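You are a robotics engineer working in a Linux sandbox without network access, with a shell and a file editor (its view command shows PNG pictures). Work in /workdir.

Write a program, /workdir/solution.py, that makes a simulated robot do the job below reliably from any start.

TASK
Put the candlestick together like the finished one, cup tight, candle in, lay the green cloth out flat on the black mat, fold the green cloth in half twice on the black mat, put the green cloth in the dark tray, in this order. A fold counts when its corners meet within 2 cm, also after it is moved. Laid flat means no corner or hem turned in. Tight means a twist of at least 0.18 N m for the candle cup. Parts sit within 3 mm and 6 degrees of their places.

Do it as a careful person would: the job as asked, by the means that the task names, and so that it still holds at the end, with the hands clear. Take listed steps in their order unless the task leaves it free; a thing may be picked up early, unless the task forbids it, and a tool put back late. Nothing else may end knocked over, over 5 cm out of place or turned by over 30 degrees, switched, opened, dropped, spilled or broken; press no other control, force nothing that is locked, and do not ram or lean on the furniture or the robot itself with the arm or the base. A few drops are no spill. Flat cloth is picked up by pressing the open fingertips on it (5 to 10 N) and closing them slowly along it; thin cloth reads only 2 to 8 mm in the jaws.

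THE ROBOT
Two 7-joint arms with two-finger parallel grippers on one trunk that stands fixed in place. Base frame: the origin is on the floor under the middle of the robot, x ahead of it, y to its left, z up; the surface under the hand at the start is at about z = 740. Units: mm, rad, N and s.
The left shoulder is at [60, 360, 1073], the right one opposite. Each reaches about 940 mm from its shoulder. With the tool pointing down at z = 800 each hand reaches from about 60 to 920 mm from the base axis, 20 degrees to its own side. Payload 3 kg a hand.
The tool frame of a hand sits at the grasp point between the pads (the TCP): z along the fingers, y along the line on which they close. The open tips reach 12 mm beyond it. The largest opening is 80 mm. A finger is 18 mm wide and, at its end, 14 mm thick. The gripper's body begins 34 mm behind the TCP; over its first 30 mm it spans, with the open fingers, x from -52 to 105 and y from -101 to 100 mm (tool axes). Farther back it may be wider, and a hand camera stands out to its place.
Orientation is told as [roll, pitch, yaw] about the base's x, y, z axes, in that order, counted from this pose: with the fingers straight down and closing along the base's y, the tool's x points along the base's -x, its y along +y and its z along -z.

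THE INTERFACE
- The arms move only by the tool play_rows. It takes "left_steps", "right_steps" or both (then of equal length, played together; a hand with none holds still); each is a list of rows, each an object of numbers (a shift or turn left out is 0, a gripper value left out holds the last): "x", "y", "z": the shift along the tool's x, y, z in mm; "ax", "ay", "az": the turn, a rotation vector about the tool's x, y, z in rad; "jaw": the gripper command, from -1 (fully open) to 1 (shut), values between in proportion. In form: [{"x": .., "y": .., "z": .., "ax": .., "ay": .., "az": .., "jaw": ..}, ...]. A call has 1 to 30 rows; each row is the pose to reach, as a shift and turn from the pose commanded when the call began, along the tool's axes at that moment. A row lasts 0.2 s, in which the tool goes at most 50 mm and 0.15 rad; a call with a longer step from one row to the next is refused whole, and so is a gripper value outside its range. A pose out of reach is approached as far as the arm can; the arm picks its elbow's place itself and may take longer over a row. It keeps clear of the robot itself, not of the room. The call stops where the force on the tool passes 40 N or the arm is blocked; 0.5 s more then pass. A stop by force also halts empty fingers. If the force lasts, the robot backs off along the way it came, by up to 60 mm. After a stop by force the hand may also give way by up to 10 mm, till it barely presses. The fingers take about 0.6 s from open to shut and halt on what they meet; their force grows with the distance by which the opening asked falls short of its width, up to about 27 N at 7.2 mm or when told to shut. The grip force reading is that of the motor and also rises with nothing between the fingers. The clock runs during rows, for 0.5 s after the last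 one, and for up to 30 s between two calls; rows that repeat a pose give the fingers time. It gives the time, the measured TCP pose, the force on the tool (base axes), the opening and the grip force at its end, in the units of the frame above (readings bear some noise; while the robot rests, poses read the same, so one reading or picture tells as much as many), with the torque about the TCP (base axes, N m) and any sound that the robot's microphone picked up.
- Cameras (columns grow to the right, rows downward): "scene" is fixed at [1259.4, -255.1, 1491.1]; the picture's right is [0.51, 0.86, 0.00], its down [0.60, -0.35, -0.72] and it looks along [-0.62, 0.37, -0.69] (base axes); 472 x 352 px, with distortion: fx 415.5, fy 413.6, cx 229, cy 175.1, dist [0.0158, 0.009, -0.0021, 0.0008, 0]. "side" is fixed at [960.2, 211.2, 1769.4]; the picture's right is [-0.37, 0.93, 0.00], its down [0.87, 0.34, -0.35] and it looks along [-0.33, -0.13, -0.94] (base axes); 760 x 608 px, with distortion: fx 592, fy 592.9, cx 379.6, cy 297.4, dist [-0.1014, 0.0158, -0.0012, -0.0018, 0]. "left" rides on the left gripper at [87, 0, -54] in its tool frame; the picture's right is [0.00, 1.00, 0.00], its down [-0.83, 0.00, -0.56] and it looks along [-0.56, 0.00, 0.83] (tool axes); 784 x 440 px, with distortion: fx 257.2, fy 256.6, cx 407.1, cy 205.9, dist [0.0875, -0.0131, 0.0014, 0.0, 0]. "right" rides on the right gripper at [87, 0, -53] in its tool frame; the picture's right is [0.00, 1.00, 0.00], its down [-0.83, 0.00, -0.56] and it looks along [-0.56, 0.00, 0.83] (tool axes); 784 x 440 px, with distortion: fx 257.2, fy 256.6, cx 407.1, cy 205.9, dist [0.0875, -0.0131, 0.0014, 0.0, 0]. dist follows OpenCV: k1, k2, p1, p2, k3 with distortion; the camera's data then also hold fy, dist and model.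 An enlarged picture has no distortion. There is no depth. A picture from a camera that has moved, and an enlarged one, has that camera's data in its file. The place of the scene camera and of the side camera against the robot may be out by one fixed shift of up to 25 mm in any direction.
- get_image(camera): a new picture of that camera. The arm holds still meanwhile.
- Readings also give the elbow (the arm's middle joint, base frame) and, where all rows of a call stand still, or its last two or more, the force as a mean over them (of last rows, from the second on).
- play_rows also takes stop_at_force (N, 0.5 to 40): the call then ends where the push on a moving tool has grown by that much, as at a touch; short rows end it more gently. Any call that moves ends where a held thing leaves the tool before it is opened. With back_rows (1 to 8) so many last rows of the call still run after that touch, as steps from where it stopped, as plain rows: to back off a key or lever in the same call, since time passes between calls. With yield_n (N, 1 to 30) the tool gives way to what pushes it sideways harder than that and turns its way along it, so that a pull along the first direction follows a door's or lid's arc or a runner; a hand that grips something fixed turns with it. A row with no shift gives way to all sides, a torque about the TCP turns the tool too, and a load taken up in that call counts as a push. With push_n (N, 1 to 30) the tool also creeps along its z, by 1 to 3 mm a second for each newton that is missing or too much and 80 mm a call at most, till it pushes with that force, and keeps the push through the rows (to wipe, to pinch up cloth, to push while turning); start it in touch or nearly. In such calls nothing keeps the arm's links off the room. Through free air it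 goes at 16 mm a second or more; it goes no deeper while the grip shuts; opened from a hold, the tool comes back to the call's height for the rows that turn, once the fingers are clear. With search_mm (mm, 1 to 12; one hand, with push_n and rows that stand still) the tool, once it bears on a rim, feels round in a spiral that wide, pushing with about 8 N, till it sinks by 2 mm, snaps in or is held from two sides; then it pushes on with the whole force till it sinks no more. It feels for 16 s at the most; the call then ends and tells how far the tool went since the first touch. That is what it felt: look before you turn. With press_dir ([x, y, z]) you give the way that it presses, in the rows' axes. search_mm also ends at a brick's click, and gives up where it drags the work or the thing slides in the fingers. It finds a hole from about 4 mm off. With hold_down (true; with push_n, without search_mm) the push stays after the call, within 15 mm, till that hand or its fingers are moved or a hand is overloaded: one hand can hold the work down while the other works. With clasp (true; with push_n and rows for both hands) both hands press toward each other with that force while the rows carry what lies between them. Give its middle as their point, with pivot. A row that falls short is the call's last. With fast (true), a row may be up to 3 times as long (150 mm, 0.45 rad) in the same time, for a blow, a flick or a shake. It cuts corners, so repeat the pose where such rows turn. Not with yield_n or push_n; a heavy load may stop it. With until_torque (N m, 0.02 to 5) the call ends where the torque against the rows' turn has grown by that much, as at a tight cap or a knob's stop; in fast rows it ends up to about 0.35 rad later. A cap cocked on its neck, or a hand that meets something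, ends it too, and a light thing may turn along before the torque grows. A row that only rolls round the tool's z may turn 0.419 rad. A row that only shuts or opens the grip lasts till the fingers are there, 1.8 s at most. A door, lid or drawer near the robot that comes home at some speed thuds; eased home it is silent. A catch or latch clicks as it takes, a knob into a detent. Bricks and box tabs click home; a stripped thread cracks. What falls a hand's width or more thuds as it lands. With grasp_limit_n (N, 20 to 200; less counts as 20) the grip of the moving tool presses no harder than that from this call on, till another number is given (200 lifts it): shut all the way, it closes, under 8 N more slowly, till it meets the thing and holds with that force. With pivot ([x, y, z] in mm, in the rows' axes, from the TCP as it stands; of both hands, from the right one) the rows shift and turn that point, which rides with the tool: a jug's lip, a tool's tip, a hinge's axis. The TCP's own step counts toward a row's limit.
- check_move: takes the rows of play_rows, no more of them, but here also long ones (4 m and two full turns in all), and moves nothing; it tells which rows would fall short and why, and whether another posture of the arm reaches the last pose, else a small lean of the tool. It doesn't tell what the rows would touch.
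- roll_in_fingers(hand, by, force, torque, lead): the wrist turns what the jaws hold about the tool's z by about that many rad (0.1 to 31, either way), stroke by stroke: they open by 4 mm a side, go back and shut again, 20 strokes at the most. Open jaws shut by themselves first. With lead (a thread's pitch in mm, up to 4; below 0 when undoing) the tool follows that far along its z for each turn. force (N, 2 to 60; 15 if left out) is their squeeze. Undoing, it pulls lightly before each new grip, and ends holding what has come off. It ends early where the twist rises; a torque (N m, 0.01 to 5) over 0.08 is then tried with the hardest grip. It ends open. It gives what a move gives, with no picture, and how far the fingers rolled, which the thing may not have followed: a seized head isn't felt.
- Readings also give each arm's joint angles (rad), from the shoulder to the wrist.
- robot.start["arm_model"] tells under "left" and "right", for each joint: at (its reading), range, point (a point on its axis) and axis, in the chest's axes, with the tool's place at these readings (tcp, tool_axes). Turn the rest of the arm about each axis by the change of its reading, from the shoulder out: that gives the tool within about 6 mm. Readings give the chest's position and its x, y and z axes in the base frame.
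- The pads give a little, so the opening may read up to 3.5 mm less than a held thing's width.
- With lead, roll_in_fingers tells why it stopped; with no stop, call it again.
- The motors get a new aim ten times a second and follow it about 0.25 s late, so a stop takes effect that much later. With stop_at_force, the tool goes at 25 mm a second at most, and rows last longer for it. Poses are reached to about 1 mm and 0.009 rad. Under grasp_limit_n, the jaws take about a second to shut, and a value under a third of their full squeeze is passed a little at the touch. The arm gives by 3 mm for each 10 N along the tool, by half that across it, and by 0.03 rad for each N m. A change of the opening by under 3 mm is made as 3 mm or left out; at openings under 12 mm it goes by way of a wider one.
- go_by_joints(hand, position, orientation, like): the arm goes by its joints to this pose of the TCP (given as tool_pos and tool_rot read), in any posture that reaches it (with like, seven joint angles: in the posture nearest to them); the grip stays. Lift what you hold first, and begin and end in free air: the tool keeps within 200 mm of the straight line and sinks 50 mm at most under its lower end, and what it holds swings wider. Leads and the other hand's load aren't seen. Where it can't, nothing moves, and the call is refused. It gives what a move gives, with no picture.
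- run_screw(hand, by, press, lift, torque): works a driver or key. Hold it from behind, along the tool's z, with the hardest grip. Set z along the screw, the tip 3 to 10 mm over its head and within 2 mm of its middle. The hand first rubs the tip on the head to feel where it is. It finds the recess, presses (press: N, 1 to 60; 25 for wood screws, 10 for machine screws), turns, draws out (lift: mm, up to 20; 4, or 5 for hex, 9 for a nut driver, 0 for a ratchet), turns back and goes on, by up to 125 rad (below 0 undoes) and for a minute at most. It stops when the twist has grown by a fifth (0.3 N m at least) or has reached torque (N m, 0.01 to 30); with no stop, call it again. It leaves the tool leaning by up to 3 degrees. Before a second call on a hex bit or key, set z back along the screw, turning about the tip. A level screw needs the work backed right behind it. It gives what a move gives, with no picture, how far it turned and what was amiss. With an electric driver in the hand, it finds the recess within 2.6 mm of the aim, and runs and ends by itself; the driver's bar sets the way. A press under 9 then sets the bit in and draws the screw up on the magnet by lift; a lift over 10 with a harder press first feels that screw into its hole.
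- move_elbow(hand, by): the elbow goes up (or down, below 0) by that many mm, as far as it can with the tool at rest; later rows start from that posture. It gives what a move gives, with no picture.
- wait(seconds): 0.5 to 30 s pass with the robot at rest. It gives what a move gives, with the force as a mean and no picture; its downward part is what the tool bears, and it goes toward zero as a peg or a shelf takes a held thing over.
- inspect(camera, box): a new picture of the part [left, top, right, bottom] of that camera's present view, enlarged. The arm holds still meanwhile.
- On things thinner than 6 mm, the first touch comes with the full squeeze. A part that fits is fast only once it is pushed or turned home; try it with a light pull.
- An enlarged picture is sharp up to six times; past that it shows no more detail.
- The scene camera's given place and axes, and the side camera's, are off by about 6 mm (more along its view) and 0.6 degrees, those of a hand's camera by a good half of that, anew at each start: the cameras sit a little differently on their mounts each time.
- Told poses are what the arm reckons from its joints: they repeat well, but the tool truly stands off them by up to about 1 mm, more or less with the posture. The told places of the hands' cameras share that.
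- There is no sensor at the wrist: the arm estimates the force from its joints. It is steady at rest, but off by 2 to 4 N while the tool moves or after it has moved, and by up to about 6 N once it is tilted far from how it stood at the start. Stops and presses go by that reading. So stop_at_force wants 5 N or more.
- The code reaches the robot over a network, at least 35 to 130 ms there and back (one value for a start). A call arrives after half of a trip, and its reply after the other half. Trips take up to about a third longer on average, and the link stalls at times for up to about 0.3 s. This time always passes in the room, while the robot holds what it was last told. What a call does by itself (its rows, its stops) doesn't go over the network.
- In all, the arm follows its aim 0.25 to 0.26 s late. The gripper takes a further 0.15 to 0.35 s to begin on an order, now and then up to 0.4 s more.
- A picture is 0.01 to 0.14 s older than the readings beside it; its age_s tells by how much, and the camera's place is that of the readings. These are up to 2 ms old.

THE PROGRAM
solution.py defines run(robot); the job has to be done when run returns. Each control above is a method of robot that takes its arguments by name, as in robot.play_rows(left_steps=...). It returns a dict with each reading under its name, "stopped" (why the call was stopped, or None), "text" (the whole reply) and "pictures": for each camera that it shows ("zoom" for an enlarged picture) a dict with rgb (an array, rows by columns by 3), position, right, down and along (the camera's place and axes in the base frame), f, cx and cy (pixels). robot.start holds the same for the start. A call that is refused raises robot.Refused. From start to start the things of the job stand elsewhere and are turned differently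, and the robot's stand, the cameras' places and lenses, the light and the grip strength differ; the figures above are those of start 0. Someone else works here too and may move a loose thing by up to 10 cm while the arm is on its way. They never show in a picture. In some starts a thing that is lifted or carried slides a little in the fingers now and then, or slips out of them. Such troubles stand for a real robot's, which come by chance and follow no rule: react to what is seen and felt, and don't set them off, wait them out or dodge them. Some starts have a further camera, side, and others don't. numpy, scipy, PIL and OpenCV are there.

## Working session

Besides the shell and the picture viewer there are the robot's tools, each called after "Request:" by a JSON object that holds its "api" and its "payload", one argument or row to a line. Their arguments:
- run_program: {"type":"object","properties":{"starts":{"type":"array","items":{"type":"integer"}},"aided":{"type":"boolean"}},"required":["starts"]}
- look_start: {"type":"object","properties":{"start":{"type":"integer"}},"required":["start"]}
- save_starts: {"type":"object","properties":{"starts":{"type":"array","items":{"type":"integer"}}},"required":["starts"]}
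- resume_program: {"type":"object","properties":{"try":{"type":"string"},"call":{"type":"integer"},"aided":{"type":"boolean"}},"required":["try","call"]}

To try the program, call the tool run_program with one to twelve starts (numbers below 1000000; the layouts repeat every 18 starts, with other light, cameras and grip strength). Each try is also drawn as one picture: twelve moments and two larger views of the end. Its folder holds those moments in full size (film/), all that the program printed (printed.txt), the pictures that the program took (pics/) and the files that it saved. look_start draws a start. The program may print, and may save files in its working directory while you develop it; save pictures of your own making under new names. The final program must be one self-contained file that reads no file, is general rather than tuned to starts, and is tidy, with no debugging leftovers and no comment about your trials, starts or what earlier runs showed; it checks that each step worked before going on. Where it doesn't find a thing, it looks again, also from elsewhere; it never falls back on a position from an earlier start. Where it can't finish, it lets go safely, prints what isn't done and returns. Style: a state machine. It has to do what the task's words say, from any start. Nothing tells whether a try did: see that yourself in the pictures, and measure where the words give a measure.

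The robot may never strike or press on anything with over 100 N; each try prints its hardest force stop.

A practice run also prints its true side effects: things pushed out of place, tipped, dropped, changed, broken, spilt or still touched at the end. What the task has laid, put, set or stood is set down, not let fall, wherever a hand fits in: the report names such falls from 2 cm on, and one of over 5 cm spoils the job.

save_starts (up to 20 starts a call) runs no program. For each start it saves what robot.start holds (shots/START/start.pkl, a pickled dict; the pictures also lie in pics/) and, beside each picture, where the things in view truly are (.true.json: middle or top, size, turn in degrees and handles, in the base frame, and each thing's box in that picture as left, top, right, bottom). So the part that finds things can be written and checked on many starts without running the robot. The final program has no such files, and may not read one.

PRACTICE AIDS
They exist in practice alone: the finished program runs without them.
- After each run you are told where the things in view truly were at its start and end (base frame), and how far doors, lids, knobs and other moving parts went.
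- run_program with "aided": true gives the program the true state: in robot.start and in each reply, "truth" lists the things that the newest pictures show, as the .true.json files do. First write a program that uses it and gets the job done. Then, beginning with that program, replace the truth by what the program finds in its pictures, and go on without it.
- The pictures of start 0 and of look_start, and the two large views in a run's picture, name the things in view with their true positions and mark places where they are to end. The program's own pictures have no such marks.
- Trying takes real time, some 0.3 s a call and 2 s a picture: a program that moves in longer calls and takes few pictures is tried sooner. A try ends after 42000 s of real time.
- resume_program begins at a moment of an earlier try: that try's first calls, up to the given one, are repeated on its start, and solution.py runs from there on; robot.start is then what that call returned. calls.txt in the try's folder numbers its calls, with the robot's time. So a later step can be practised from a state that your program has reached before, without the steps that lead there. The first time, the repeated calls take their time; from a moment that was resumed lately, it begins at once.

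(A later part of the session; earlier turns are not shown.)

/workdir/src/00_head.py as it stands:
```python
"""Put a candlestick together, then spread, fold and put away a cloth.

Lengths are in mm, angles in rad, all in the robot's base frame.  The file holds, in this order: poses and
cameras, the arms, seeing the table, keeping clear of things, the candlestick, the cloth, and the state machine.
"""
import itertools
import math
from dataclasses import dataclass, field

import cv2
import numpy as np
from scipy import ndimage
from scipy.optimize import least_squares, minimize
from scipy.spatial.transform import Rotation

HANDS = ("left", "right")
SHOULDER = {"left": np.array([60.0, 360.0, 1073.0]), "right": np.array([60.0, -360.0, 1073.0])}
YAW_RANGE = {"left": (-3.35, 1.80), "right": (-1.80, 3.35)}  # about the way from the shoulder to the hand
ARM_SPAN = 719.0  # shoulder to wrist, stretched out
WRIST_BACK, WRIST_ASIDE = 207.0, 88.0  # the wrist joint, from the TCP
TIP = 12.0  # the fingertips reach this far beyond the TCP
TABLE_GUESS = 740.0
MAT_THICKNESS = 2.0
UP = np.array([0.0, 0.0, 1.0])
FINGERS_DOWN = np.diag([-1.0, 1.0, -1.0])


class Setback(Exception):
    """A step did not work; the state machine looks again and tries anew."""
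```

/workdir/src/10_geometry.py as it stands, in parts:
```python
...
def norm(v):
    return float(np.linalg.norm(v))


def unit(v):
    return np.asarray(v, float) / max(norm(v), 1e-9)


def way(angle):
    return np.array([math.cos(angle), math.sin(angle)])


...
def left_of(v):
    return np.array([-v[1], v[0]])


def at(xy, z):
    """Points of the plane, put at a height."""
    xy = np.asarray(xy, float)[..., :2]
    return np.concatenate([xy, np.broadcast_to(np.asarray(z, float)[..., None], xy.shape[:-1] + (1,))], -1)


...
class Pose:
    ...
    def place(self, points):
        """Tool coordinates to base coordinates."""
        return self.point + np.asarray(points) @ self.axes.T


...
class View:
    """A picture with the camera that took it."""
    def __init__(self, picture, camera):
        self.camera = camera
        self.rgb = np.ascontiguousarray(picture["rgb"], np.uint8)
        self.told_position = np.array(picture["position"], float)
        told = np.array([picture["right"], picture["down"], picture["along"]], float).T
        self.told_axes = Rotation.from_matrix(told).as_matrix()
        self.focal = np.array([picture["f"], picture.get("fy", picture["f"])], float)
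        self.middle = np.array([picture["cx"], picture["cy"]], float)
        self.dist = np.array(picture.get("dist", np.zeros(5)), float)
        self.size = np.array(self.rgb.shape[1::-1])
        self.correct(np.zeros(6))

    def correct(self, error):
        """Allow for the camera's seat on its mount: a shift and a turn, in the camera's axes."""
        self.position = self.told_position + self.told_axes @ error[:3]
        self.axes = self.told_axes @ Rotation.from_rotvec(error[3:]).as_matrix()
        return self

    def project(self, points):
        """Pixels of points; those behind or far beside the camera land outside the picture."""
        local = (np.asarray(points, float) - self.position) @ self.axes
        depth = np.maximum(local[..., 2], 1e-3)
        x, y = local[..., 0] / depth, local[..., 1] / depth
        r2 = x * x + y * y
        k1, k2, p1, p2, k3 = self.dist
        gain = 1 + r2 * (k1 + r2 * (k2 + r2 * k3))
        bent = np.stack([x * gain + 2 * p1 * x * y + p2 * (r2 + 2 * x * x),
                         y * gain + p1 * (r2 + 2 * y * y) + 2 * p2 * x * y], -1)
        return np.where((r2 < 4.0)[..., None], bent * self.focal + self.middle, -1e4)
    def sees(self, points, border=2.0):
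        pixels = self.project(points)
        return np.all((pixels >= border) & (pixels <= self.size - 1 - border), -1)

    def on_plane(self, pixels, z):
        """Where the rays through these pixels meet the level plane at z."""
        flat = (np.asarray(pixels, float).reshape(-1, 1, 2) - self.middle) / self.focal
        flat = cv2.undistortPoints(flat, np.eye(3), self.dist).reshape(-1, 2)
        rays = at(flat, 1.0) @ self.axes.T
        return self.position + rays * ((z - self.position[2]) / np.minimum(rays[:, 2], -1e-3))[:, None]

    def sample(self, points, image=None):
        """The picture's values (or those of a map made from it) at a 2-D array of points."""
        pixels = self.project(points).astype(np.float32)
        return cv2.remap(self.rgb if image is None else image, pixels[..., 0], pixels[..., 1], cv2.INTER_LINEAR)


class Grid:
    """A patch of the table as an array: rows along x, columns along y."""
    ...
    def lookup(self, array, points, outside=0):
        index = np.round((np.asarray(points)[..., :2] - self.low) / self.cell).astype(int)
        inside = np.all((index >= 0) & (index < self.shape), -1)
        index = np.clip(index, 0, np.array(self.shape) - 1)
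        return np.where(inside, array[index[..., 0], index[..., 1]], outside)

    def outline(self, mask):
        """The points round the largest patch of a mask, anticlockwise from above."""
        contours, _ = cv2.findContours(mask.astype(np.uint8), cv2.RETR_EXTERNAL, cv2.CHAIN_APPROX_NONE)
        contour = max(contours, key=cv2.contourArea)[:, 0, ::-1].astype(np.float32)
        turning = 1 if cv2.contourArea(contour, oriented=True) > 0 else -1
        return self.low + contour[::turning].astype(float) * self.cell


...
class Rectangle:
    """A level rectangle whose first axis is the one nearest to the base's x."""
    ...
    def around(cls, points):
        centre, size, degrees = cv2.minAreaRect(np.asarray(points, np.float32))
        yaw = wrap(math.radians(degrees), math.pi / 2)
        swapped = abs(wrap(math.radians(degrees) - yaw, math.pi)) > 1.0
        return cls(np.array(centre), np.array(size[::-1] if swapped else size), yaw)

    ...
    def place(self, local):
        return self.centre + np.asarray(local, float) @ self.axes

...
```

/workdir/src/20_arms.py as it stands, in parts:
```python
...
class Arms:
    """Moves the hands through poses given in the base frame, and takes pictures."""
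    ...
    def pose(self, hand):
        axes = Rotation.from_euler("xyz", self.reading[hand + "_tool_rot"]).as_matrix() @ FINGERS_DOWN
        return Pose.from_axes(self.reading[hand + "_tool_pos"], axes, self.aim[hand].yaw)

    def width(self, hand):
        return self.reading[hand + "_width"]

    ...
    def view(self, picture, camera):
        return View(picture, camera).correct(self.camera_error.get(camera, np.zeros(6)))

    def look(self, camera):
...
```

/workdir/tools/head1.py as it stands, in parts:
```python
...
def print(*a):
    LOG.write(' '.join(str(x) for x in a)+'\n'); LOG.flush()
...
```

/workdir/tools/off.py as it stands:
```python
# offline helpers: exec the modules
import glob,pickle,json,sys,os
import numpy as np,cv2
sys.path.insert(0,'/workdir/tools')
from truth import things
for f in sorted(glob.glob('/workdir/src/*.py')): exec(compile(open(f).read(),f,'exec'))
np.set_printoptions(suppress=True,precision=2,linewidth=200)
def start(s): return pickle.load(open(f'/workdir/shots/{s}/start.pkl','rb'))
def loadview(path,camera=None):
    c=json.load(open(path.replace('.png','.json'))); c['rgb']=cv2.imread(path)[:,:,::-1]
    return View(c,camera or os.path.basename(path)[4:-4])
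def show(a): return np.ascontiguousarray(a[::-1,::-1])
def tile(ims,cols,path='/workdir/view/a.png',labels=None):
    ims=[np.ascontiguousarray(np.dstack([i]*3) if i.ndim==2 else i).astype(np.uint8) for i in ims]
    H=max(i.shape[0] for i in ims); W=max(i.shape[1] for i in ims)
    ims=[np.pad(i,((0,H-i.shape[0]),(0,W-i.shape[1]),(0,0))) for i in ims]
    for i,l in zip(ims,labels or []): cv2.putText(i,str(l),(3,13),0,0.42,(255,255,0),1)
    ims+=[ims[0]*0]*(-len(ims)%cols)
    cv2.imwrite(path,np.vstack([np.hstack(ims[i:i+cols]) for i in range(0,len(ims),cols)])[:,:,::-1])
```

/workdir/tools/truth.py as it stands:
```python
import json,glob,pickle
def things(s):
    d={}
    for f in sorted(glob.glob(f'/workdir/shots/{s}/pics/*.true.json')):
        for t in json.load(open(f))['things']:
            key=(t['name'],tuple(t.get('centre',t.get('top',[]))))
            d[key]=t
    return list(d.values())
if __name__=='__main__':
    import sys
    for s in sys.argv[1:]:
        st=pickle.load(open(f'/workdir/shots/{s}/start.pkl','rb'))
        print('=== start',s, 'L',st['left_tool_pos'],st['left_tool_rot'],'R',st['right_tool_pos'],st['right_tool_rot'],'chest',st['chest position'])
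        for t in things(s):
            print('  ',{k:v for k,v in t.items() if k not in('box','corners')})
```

View /workdir/view/a.png

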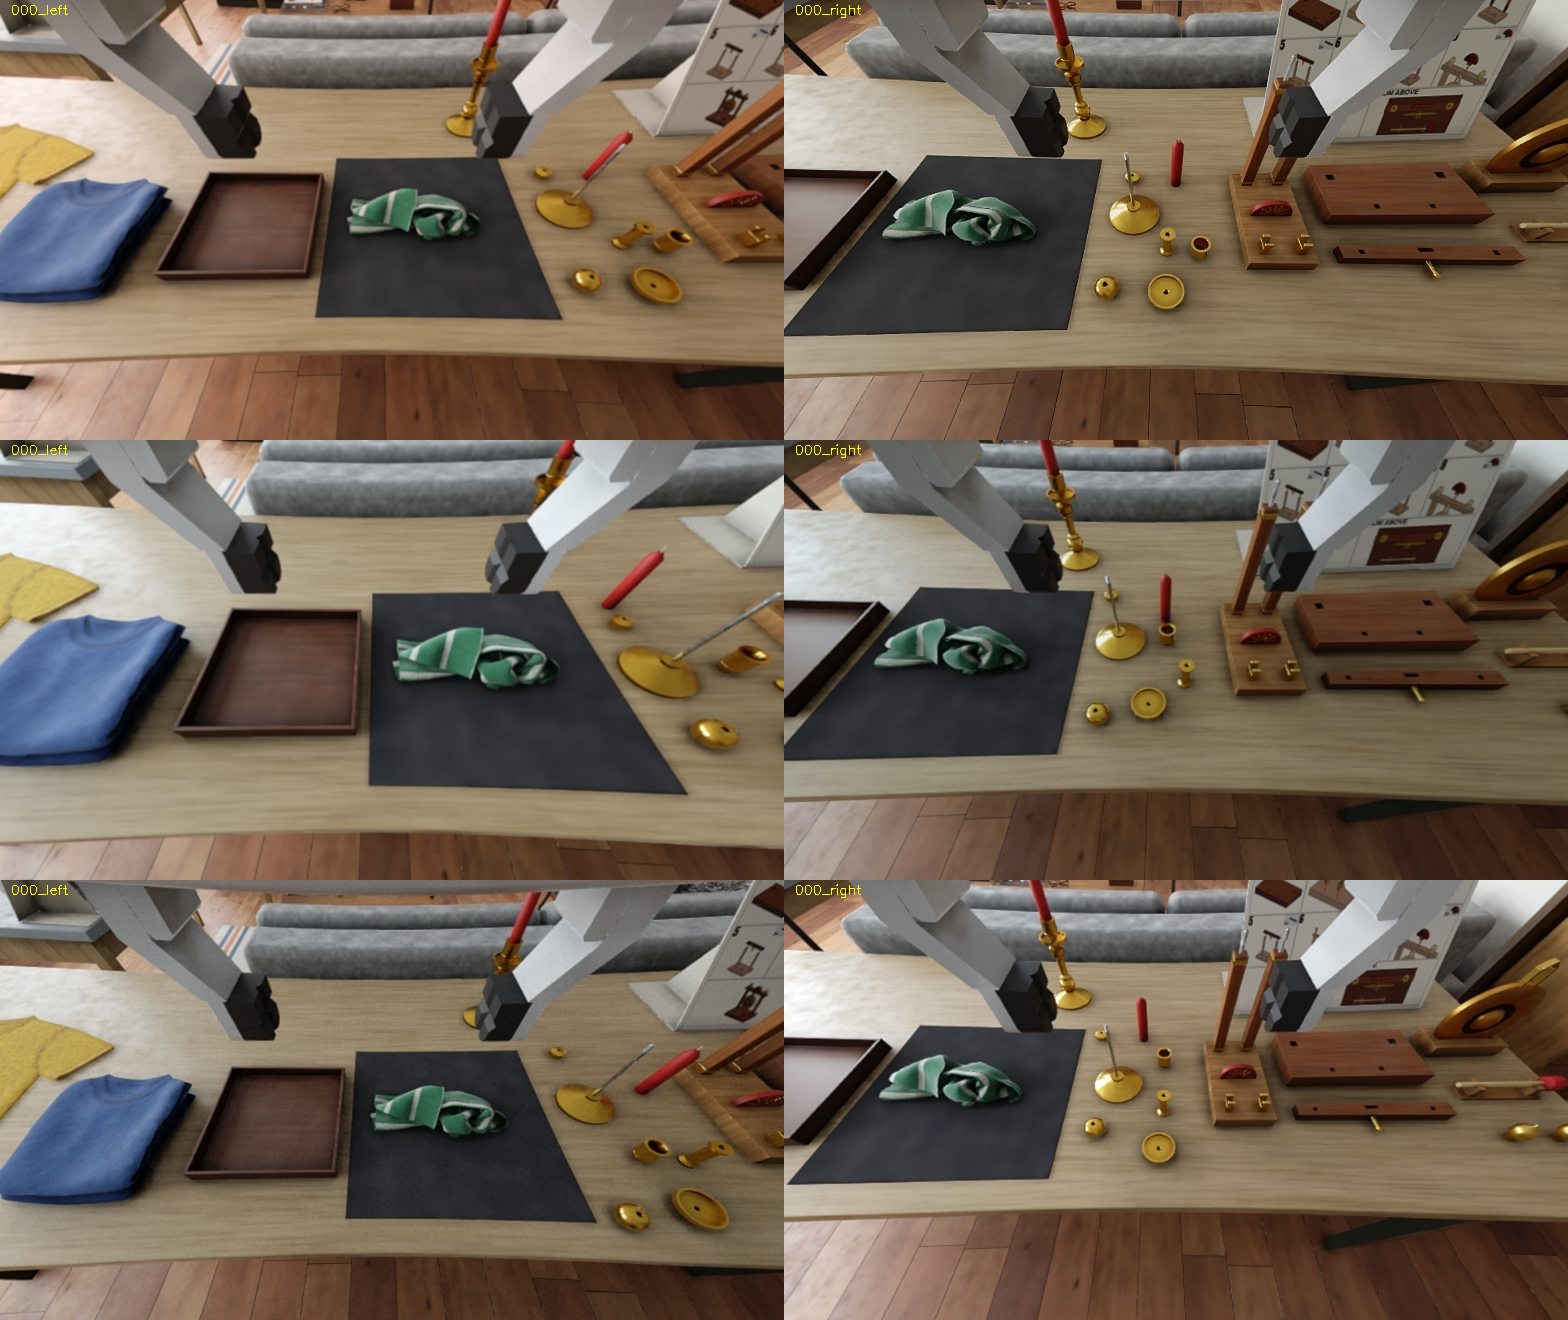

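```bash
cd /workdir; python - <<'E'
exec(open('/workdir/tools/off.py').read())
import collections
D=collections.defaultdict(list)
for s in range(18):
    st=start(s); T={t['name']:t for t in things(s)}
    dy=T['black mat']['top'][1]-90
    for h in HANDS:
        v=View(st['pictures'][h],h)
        def add(n,P):
            P=np.array(P,float)
            if v.sees(P).all():
                c=v.sample(P[None])[0].astype(float); D[n].append(np.median(c,0))
        g=lambda x,y,z,r=8:[[x+i,y+j,z] for i in (-r,0,r) for j in (-r,0,r)]
        add('mat',g(640,dy+60,742,30)); add('table',g(573,dy-100,740,4)); add('table2',g(760,dy-105,740,4)); add('tray',g(755,dy+400,745,30))
        f=T['candlestick foot']['centre']; add('foot',g(f[0]-28,f[1],750,6))
        f=T['drip pan']['centre']; add('pan',g(f[0],f[1],750,12))
        f=T['brass ball']['centre']; add('ball',g(f[0],f[1],753,7))
        f=T['red candle']['centre']; add('candle',g(f[0],f[1],790,2))
        add('block',g(690,dy-410,762,5)); add('post',g(850,dy-382,830,3))
for n,c in D.items():
    c=np.array(c); hsv=cv2.cvtColor((c[None]/255).astype(np.float32),cv2.COLOR_RGB2HSV)[0]
    hsv[:,0]=(hsv[:,0]+60)%360-60
    print(n,len(c),'H',np.percentile(hsv[:,0],[0,10,50,90,100]),'S',np.percentile(hsv[:,1],[0,10,50,90,100]),'V',np.percentile(hsv[:,2],[0,10,50,90,100]))
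E
```

```text
mat 32 H [-60.   6. 220. 240. 240.] S [0.02 0.03 0.1  0.15 0.17] V [0.15 0.17 0.19 0.22 0.25]
table 34 H [ 32.31  33.55  37.5   42.03 188.57] S [0.03 0.23 0.29 0.34 0.4 ] V [0.47 0.51 0.59 0.71 0.78]
table2 35 H [ 30.55  32.96  36.82  39.56 192.  ] S [0.02 0.28 0.35 0.4  0.64] V [0.31 0.47 0.53 0.68 0.76]
tray 18 H [10.   11.54 15.24 17.49 18.86] S [0.22 0.25 0.33 0.39 0.43] V [0.31 0.35 0.38 0.43 0.44]
foot 36 H [39.13 40.18 42.79 45.25 51.43] S [0.58 0.67 0.78 0.81 0.86] V [0.42 0.49 0.58 0.72 0.85]
pan 28 H [33.96 36.5  41.24 44.74 50.68] S [0.5  0.72 0.78 0.88 0.91] V [0.4  0.44 0.56 0.73 0.81]
ball 34 H [37.36 39.74 42.47 45.33 48.11] S [0.62 0.7  0.76 0.79 0.85] V [0.47 0.53 0.6  0.67 0.69]
candle 35 H [  0.     1.43   2.29   6.58 198.  ] S [0.02 0.58 0.84 0.89 0.92] V [0.33 0.36 0.49 0.66 0.75]
block 20 H [-60.    26.18  29.15  30.42  30.51] S [0.05 0.3  0.6  0.64 0.7 ] V [0.07 0.34 0.43 0.49 0.64]
post 24 H [ 15.85  17.37  21.77  29.13 225.  ] S [0.04 0.3  0.75 0.86 0.92] V [0.22 0.23 0.28 0.6  0.63]
```

```bash
cd /workdir; mkdir -p dev; cat >> src/10_geometry.py <<'E'
def box_corners(x, y, z):
    return np.array(list(itertools.product(x, y, z)), float)


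def hand_solids(opening):
    """A hand as convex solids, each given by its corners in the tool frame; the fingers come first."""
    half = opening / 2
    finger = np.r_[box_corners((-10, 10), (half, half + 14), (-8, TIP)),
                   box_corners((-11, 11), (half + 4, half + 29), (-34, -24))]
    ring = np.array([way(angle) for angle in np.linspace(0, 2 * math.pi, 10, endpoint=False)])
    return [finger, finger * [1, -1, 1],
            box_corners((-22, 22), (-101, 101), (-100, -34)),
            box_corners((-52, -22), (-16, 16), (-78, -43)),
            box_corners((72, 105), (-15, 15), (-78, -44)),
            box_corners((22, 80), (-8, 8), (-100, -72)),
            box_corners((-25, 25), (0, 92), (-145, -110)),
            np.r_[at(46 * ring, -100), at(55 * ring, -210)]]


def filled(corners, spacing):
    """Points all over a convex solid."""
    hull = ConvexHull(corners)
    points = [corners]
    for a, b, c in corners[hull.simplices]:
        count = math.ceil(max(norm(b - a), norm(c - a), norm(c - b)) / spacing)
        shares = np.array([(i, j) for i in range(count + 1) for j in range(count + 1 - i)]) / count
        points.append(a + shares @ np.array([b - a, c - a]))
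    points = np.concatenate(points)
    return points[np.unique(np.round(points / (0.7 * spacing)), axis=0, return_index=True)[1]]


E
python - <<'E'
import re
p='/workdir/src/00_head.py'; s=open(p).read()
s=s.replace("from scipy.spatial.transform","from scipy.spatial import ConvexHull\nfrom scipy.spatial.transform").replace("import itertools\n","import functools\nimport itertools\n")
open(p,'w').write(s)
p='/workdir/src/10_geometry.py'; s=open(p).read()
s=s.replace("""        self.size = np.array(self.rgb.shape[1::-1])
        self.correct(np.zeros(6))
""","""        self.size = np.array(self.rgb.shape[1::-1])
        self.hidden = np.zeros(self.rgb.shape[:2], np.uint8)
        self.correct(np.zeros(6))

    @functools.cached_property
    def hsv(self):
        \"\"\"Hue (degrees, red in the middle of -60 to 300), saturation and value of each pixel.\"\"\"
        smooth = cv2.GaussianBlur(self.rgb.astype(np.float32) / 255, (0, 0), 0.8)
        hue, saturation, value = cv2.split(cv2.cvtColor(smooth, cv2.COLOR_RGB2HSV))
        return (hue + 60) % 360 - 60, saturation, value

    def paint(self, mask, points, value=1):
        \"\"\"Draw a convex solid into a mask of this picture.\"\"\"
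        pixels = self.project(points)
        pixels = pixels[pixels[:, 0] > -1e4]
        if len(pixels) > 2:
            cv2.fillConvexPoly(mask, cv2.convexHull(np.round(pixels * 16).astype(np.int32)), value, shift=4)
        return mask
""")
s=s.replace("""        pixels = self.project(points)
        return np.all((pixels >= border) & (pixels <= self.size - 1 - border), -1)
""","""        \"\"\"Which points lie in the picture and not behind a hand.\"\"\"
        pixels = self.project(points)
        inside = np.all((pixels >= border) & (pixels <= self.size - 1 - border), -1)
        index = np.clip(pixels, 0, self.size - 1).astype(int)
        return inside & (self.hidden[index[..., 1], index[..., 0]] == 0)
""")
s=s.replace("""        pixels = self.project(points).astype(np.float32)
        return cv2.remap(self.rgb if image is None else image, pixels[..., 0], pixels[..., 1], cv2.INTER_LINEAR)
""","""        pixels = self.project(points).astype(np.float32)
        image = self.rgb if image is None else np.asarray(image, np.float32)
        return cv2.remap(image, pixels[..., 0], pixels[..., 1], cv2.INTER_LINEAR)
""")
s=s.replace("""def filled(corners, spacing):""","""@functools.cache
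def hand_skin(opening):
    \"\"\"Points all over each solid of a hand.\"\"\"
    return [filled(corners, 9.0) for corners in hand_solids(opening)]


def filled(corners, spacing):""")
open(p,'w').write(s)
p='/workdir/src/20_arms.py'; s=open(p).read()
s=s.replace("""        return View(picture, camera).correct(self.camera_error.get(camera, np.zeros(6)))
""","""        view = View(picture, camera).correct(self.camera_error[camera])
        for hand in HANDS:
            solids = hand_skin(4 * round(self.width(hand) / 4))
            for points in solids[:3] if hand == camera else solids:
                view.paint(view.hidden, self.pose(hand).place(points))
        margin = 2 * int(view.focal[0] / 60) + 1
        view.hidden = cv2.dilate(view.hidden, np.ones((margin, margin), np.uint8))
        return view
""")
open(p,'w').write(s)
E
cat > src/30_table.py <<'E'
# ---------------------------------------------------------------------------------------------------------------
# Seeing the table: colours, the mat, the tray and the cloth
# ---------------------------------------------------------------------------------------------------------------

def green(view):
    hue, saturation, value = view.hsv
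    return (hue > 105) & (hue < 185) & (saturation > 0.25) & (saturation * value > 0.045)


def white(view):
    _, saturation, value = view.hsv
    return (saturation < 0.19) & (value > 0.36)


def black(view):
    _, saturation, value = view.hsv
    return (saturation * value < 0.06) & (value < 0.36)


def brown(view):
    hue, saturation, value = view.hsv
    return (hue > -25) & (hue < 25) & (saturation > 0.1) & (saturation * value > 0.035)


def disc(radius):
    size = 2 * int(round(radius)) + 1
    return cv2.getStructuringElement(cv2.MORPH_ELLIPSE, (size, size))


def opened(mask, radius):
    return cv2.morphologyEx(mask.astype(np.uint8), cv2.MORPH_OPEN, disc(radius)) > 0


def closed(mask, radius):
    return cv2.morphologyEx(mask.astype(np.uint8), cv2.MORPH_CLOSE, disc(radius)) > 0


def grown(mask, radius):
    return cv2.dilate(mask.astype(np.uint8), disc(radius)) > 0


def patches(mask):
    """The connected patches of a mask, largest first."""
    count, labels, stats, _ = cv2.connectedComponentsWithStats(mask.astype(np.uint8))
    return [labels == k for k in sorted(range(1, count), key=lambda k: -stats[k, cv2.CC_STAT_AREA])[:40]]


def seen_as(colour, views, grid, z):
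    """The cells of a level plane that have this colour in most of the views that show them."""
    points = at(grid.xy, z)
    shown = np.array([view.sees(points) for view in views])
    votes = np.array([view.sample(points, colour(view)) for view in views])
    return (votes * shown).sum(0) > 0.5 * shown.sum(0)


def cloth_pixels(view):
    """Green, with the white stripes that lie between or beside it."""
    body = opened(green(view), 1)
    reach = view.focal[0] * 16.0 / (view.position[2] - TABLE_GUESS)
    near = cv2.distanceTransform((~body).astype(np.uint8), cv2.DIST_L2, 3) < reach
    return closed(body | (white(view) & near), max(1, reach / 10)) & (view.hidden == 0)


def find_mat(views, table_z):
    """The large black square, roughly; None if no view shows it."""
    grid = Grid((350, -700), (1250, 700), 3.0)
    dark = seen_as(lambda view: black(view) | cloth_pixels(view), views, grid, table_z + MAT_THICKNESS)
    for patch in patches(opened(ndimage.binary_fill_holes(dark), 8)):
        mat = Rectangle.around(grid.xy[patch])
        if 250 < mat.size.min() and mat.size.max() < 520 and patch.sum() * grid.cell ** 2 > 0.8 * mat.size.prod():
            return mat
    return None


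def mat_edge_pixels(view, mat, table_z, reach):
    """Pixels on the mat's edges, each with the number of its edge and the height of the rim that shows."""
    found = []
    offsets = np.linspace(-reach - 3, reach + 3, 61)
    corners = mat.corners()
    for edge in range(4):
        start, end = corners[edge], corners[(edge + 1) % 4]
        outward = -left_of(unit(end - start))
        z = table_z + (0.0 if (view.position[:2] - start) @ outward > 0 else MAT_THICKNESS)
        feet = start + np.linspace(0.04, 0.96, 24)[:, None] * (end - start)
        points = at(feet[:, None] + offsets[:, None] * outward, z)
        levels = ndimage.uniform_filter1d(view.sample(points, view.rgb[..., 0]), 3, axis=1)
        for line, level, shown in zip(points, levels, view.sees(points, 6).all(1)):
            inside, outside = level[:6].mean(), level[-6:].mean()
            bright = level > (inside + outside) / 2
            steps = np.flatnonzero(np.diff(bright))
            if shown and inside < 85 and outside > 1.7 * inside and len(steps) == 1:
                k = steps[0]
                share = ((inside + outside) / 2 - level[k]) / (level[k + 1] - level[k])
                found.append((*view.project(line[k] + share * (line[k + 1] - line[k])), edge, z))
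    return np.array(found).reshape(-1, 4)


def fit_mat_and_cameras(views, mat, table_z):
    """The mat's edges must coincide in all views: that tells how each hand's camera sits on its mount."""
    spread = np.array([3.0, 3.0, 3.0, 0.006, 0.006, 0.006])

    def unpack(x):
        return Rectangle(x[:2], x[2:4], x[4] / 200), {hand: x[5 + 6 * k:11 + 6 * k] * spread
                                                      for k, hand in enumerate(HANDS)}

    def misses(x, marks):
        rectangle, errors = unpack(x)
        parts = [0.3 * x[5:]]
        for view, mark in zip(views, marks):
            if len(mark):
                local = rectangle.local(view.correct(errors[view.camera]).on_plane(mark[:, :2], mark[:, 3]))
                edge = mark[:, 2].astype(int)
                axis, sign = (edge + 1) % 2, np.array([-1, 1, 1, -1])[edge]
                parts.append(sign * local[np.arange(len(edge)), axis] - rectangle.size[axis] / 2)
        return np.concatenate(parts)

    x = np.r_[mat.centre, mat.size, mat.yaw * 200, np.zeros(12)]
    for reach in (16.0, 6.0, 3.0):
        marks = [mat_edge_pixels(view, unpack(x)[0], table_z, reach) for view in views]
        x = least_squares(misses, x, args=(marks,), loss="soft_l1", f_scale=0.4).x
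        rest = misses(x, marks)[12:]
    mat, errors = unpack(x)
    for view in views:
        view.correct(errors[view.camera])
    if len(rest) < 100 or np.median(np.abs(rest)) > 1.0:
        raise Setback("the mat's edges do not agree between the pictures")
    return mat, errors


def find_tray(views, table_z):
    """The rim of the dark tray, or None."""
    grid = Grid((450, -700), (1150, 800), 2.5)
    points = at(grid.xy, table_z + 25.0)
    shown = np.array([view.sees(points) for view in views])
    votes = np.array([view.sample(points, closed(brown(view) | (view.hsv[2] < 0.16), 2)) > 0.5 for view in views])
    dark = (votes | ~shown).all(0) & shown.any(0)
    for patch in patches(opened(ndimage.binary_fill_holes(dark), 10)):
        tray = Rectangle.around(grid.xy[patch])
        if 170 < tray.size.min() and tray.size.max() < 290 and patch.sum() * grid.cell ** 2 > 0.85 * tray.size.prod():
            return tray
    return None


class Shape:
    """The cloth's outline from above."""

    def __init__(self, view, z, around):
        self.grid = Grid(np.asarray(around) - 330, np.asarray(around) + 330, 1.0)
        points = at(self.grid.xy, z)
        found = patches(opened(closed(view.sample(points, cloth_pixels(view)) > 0.5, 2), 1.5))
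        if not found or found[0].sum() < 3000:
            raise Setback("the cloth is not in view")
        self.mask = ndimage.binary_fill_holes(found[0])
        self.whole = bool(view.sees(points)[grown(self.mask, 3)].all())
        self.outline = self.grid.outline(self.mask)
        self.area = float(self.mask.sum())
        self.centre = self.grid.xy[self.mask].mean(0)

    def covers(self, points):
        return self.grid.lookup(self.mask, points, False)


E
cat > tools/build.py <<'E'
import sys,glob
parts=sorted(glob.glob('/workdir/src/*.py'))+[f'/workdir/dev/{a}.py' for a in sys.argv[1:]]
s=''.join(open(p).read().rstrip('\n')+'\n\n\n' for p in parts).rstrip('\n')+'\n'
compile(s,'solution.py','exec')
open('/workdir/solution.py','w').write(s); print(len(s.split('\n')),'lines')
E
python - <<'E'
exec(open('/workdir/tools/off.py').read())
import time
class R: pass
ims=[]
for s in range(18):
    r=R(); r.start=start(s); a=Arms(r); t=time.time()
    vs=[a.view(r.start['pictures'][h],h) for h in HANDS]
    m=find_mat(vs,740); tr=find_tray(vs[:1],740)
    try: m2,e=fit_mat_and_cameras(vs,m,740)
    except Setback as x: m2=m; e=x
    print(s,m.centre,m.size,'|',m2.centre,m2.size,round(m2.yaw,3),'|',tr and (tr.centre,tr.size),round(time.time()-t,1))
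    if s<4:
        for v in vs: ims.append(show(np.where(v.hidden[...,None]>0,v.rgb//2+[100,0,0],np.where(cloth_pixels(v)[...,None],v.rgb//2+[0,0,120],v.rgb))))
tile(ims[:4],2)
E
```

```text
0 [755.   87.5] [354. 351.] | [758.29  89.47] [360.47 360.62] -0.004 | (array([743.75, 398.75]), array([232.5, 232.5])) 0.2
1 [755.  86.] [348. 360.] | [757.55  86.03] [355.28 355.28] -0.005 | None 0.2
2 [758.  89.] [360. 360.] | [760.48  90.  ] [358.18 358.67] 0.001 | (array([741.25, 398.75]), array([232.5, 222.5])) 0.2
3 [764. 188.] [366. 354.] | [762.25 186.56] [361.18 360.8 ] -0.001 | (array([748.75, 495.  ]), array([227.5, 225. ])) 0.2
4 [756.5  89. ] [351. 342.] | [759.85  87.27] [354.54 355.13] 0.0 | (array([748.75, 391.25]), array([222.5, 222.5])) 0.2
5 [761.  92.] [354. 354.] | [761.22  90.03] [357.81 358.18] -0.004 | None 0.2
6 [758.  89.] [360. 354.] | [760.1   90.35] [359.12 359.36] 0.001 | (array([746.25, 397.5 ]), array([232.5, 225. ])) 0.2
7 [759.5  93.5] [357. 357.] | [759.4   91.03] [360.05 359.98] 0.0 | (array([752.5, 400. ]), array([230., 235.])) 0.2
8 [764.  92.] [360. 354.] | [762.53  90.27] [360.98 360.77] -0.001 | (array([752.5, 395. ]), array([235., 240.])) 0.2
9 [761.  83.] [354. 354.] | [761.4   91.83] [360.18 360.33] 0.0 | None 0.2
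10 [758.  92.] [360. 360.] | [758.14  92.2 ] [358.63 358.08] 0.001 | None 0.2
11 [756.5  93.5] [351. 351.] | [756.74  90.38] [354.12 354.6 ] 0.002 | (array([746.25, 396.25]), array([227.5, 227.5])) 0.2
12 [764.  89.] [360. 366.] | [761.8   89.26] [361.44 360.96] 0.001 | None 0.2
13 [756.5  86. ] [363. 360.] | [756.5  86. ] [363. 360.] 0.0 | (array([750., 395.]), array([230., 235.])) 0.2
14 [762.5  89. ] [357. 354.] | [759.96  88.41] [357.26 357.51] -0.001 | (array([747.5 , 391.25]), array([230. , 232.5])) 0.2
15 [755.   84.5] [354. 363.] | [757.04  87.58] [355.59 355.9 ] -0.001 | (array([741.25, 392.5 ]), array([232.5, 230. ])) 0.2
16 [759.5  87.5] [351. 345.] | [760.78  86.99] [358.96 359.15] -0.0 | (array([752.5, 397.5]), array([225., 225.])) 0.2
17 [756.5  90.5] [357. 357.] | [757.67  89.18] [360.87 360.42] -0.0 | (array([753.75, 402.5 ]), array([237.5, 230. ])) 0.2
```

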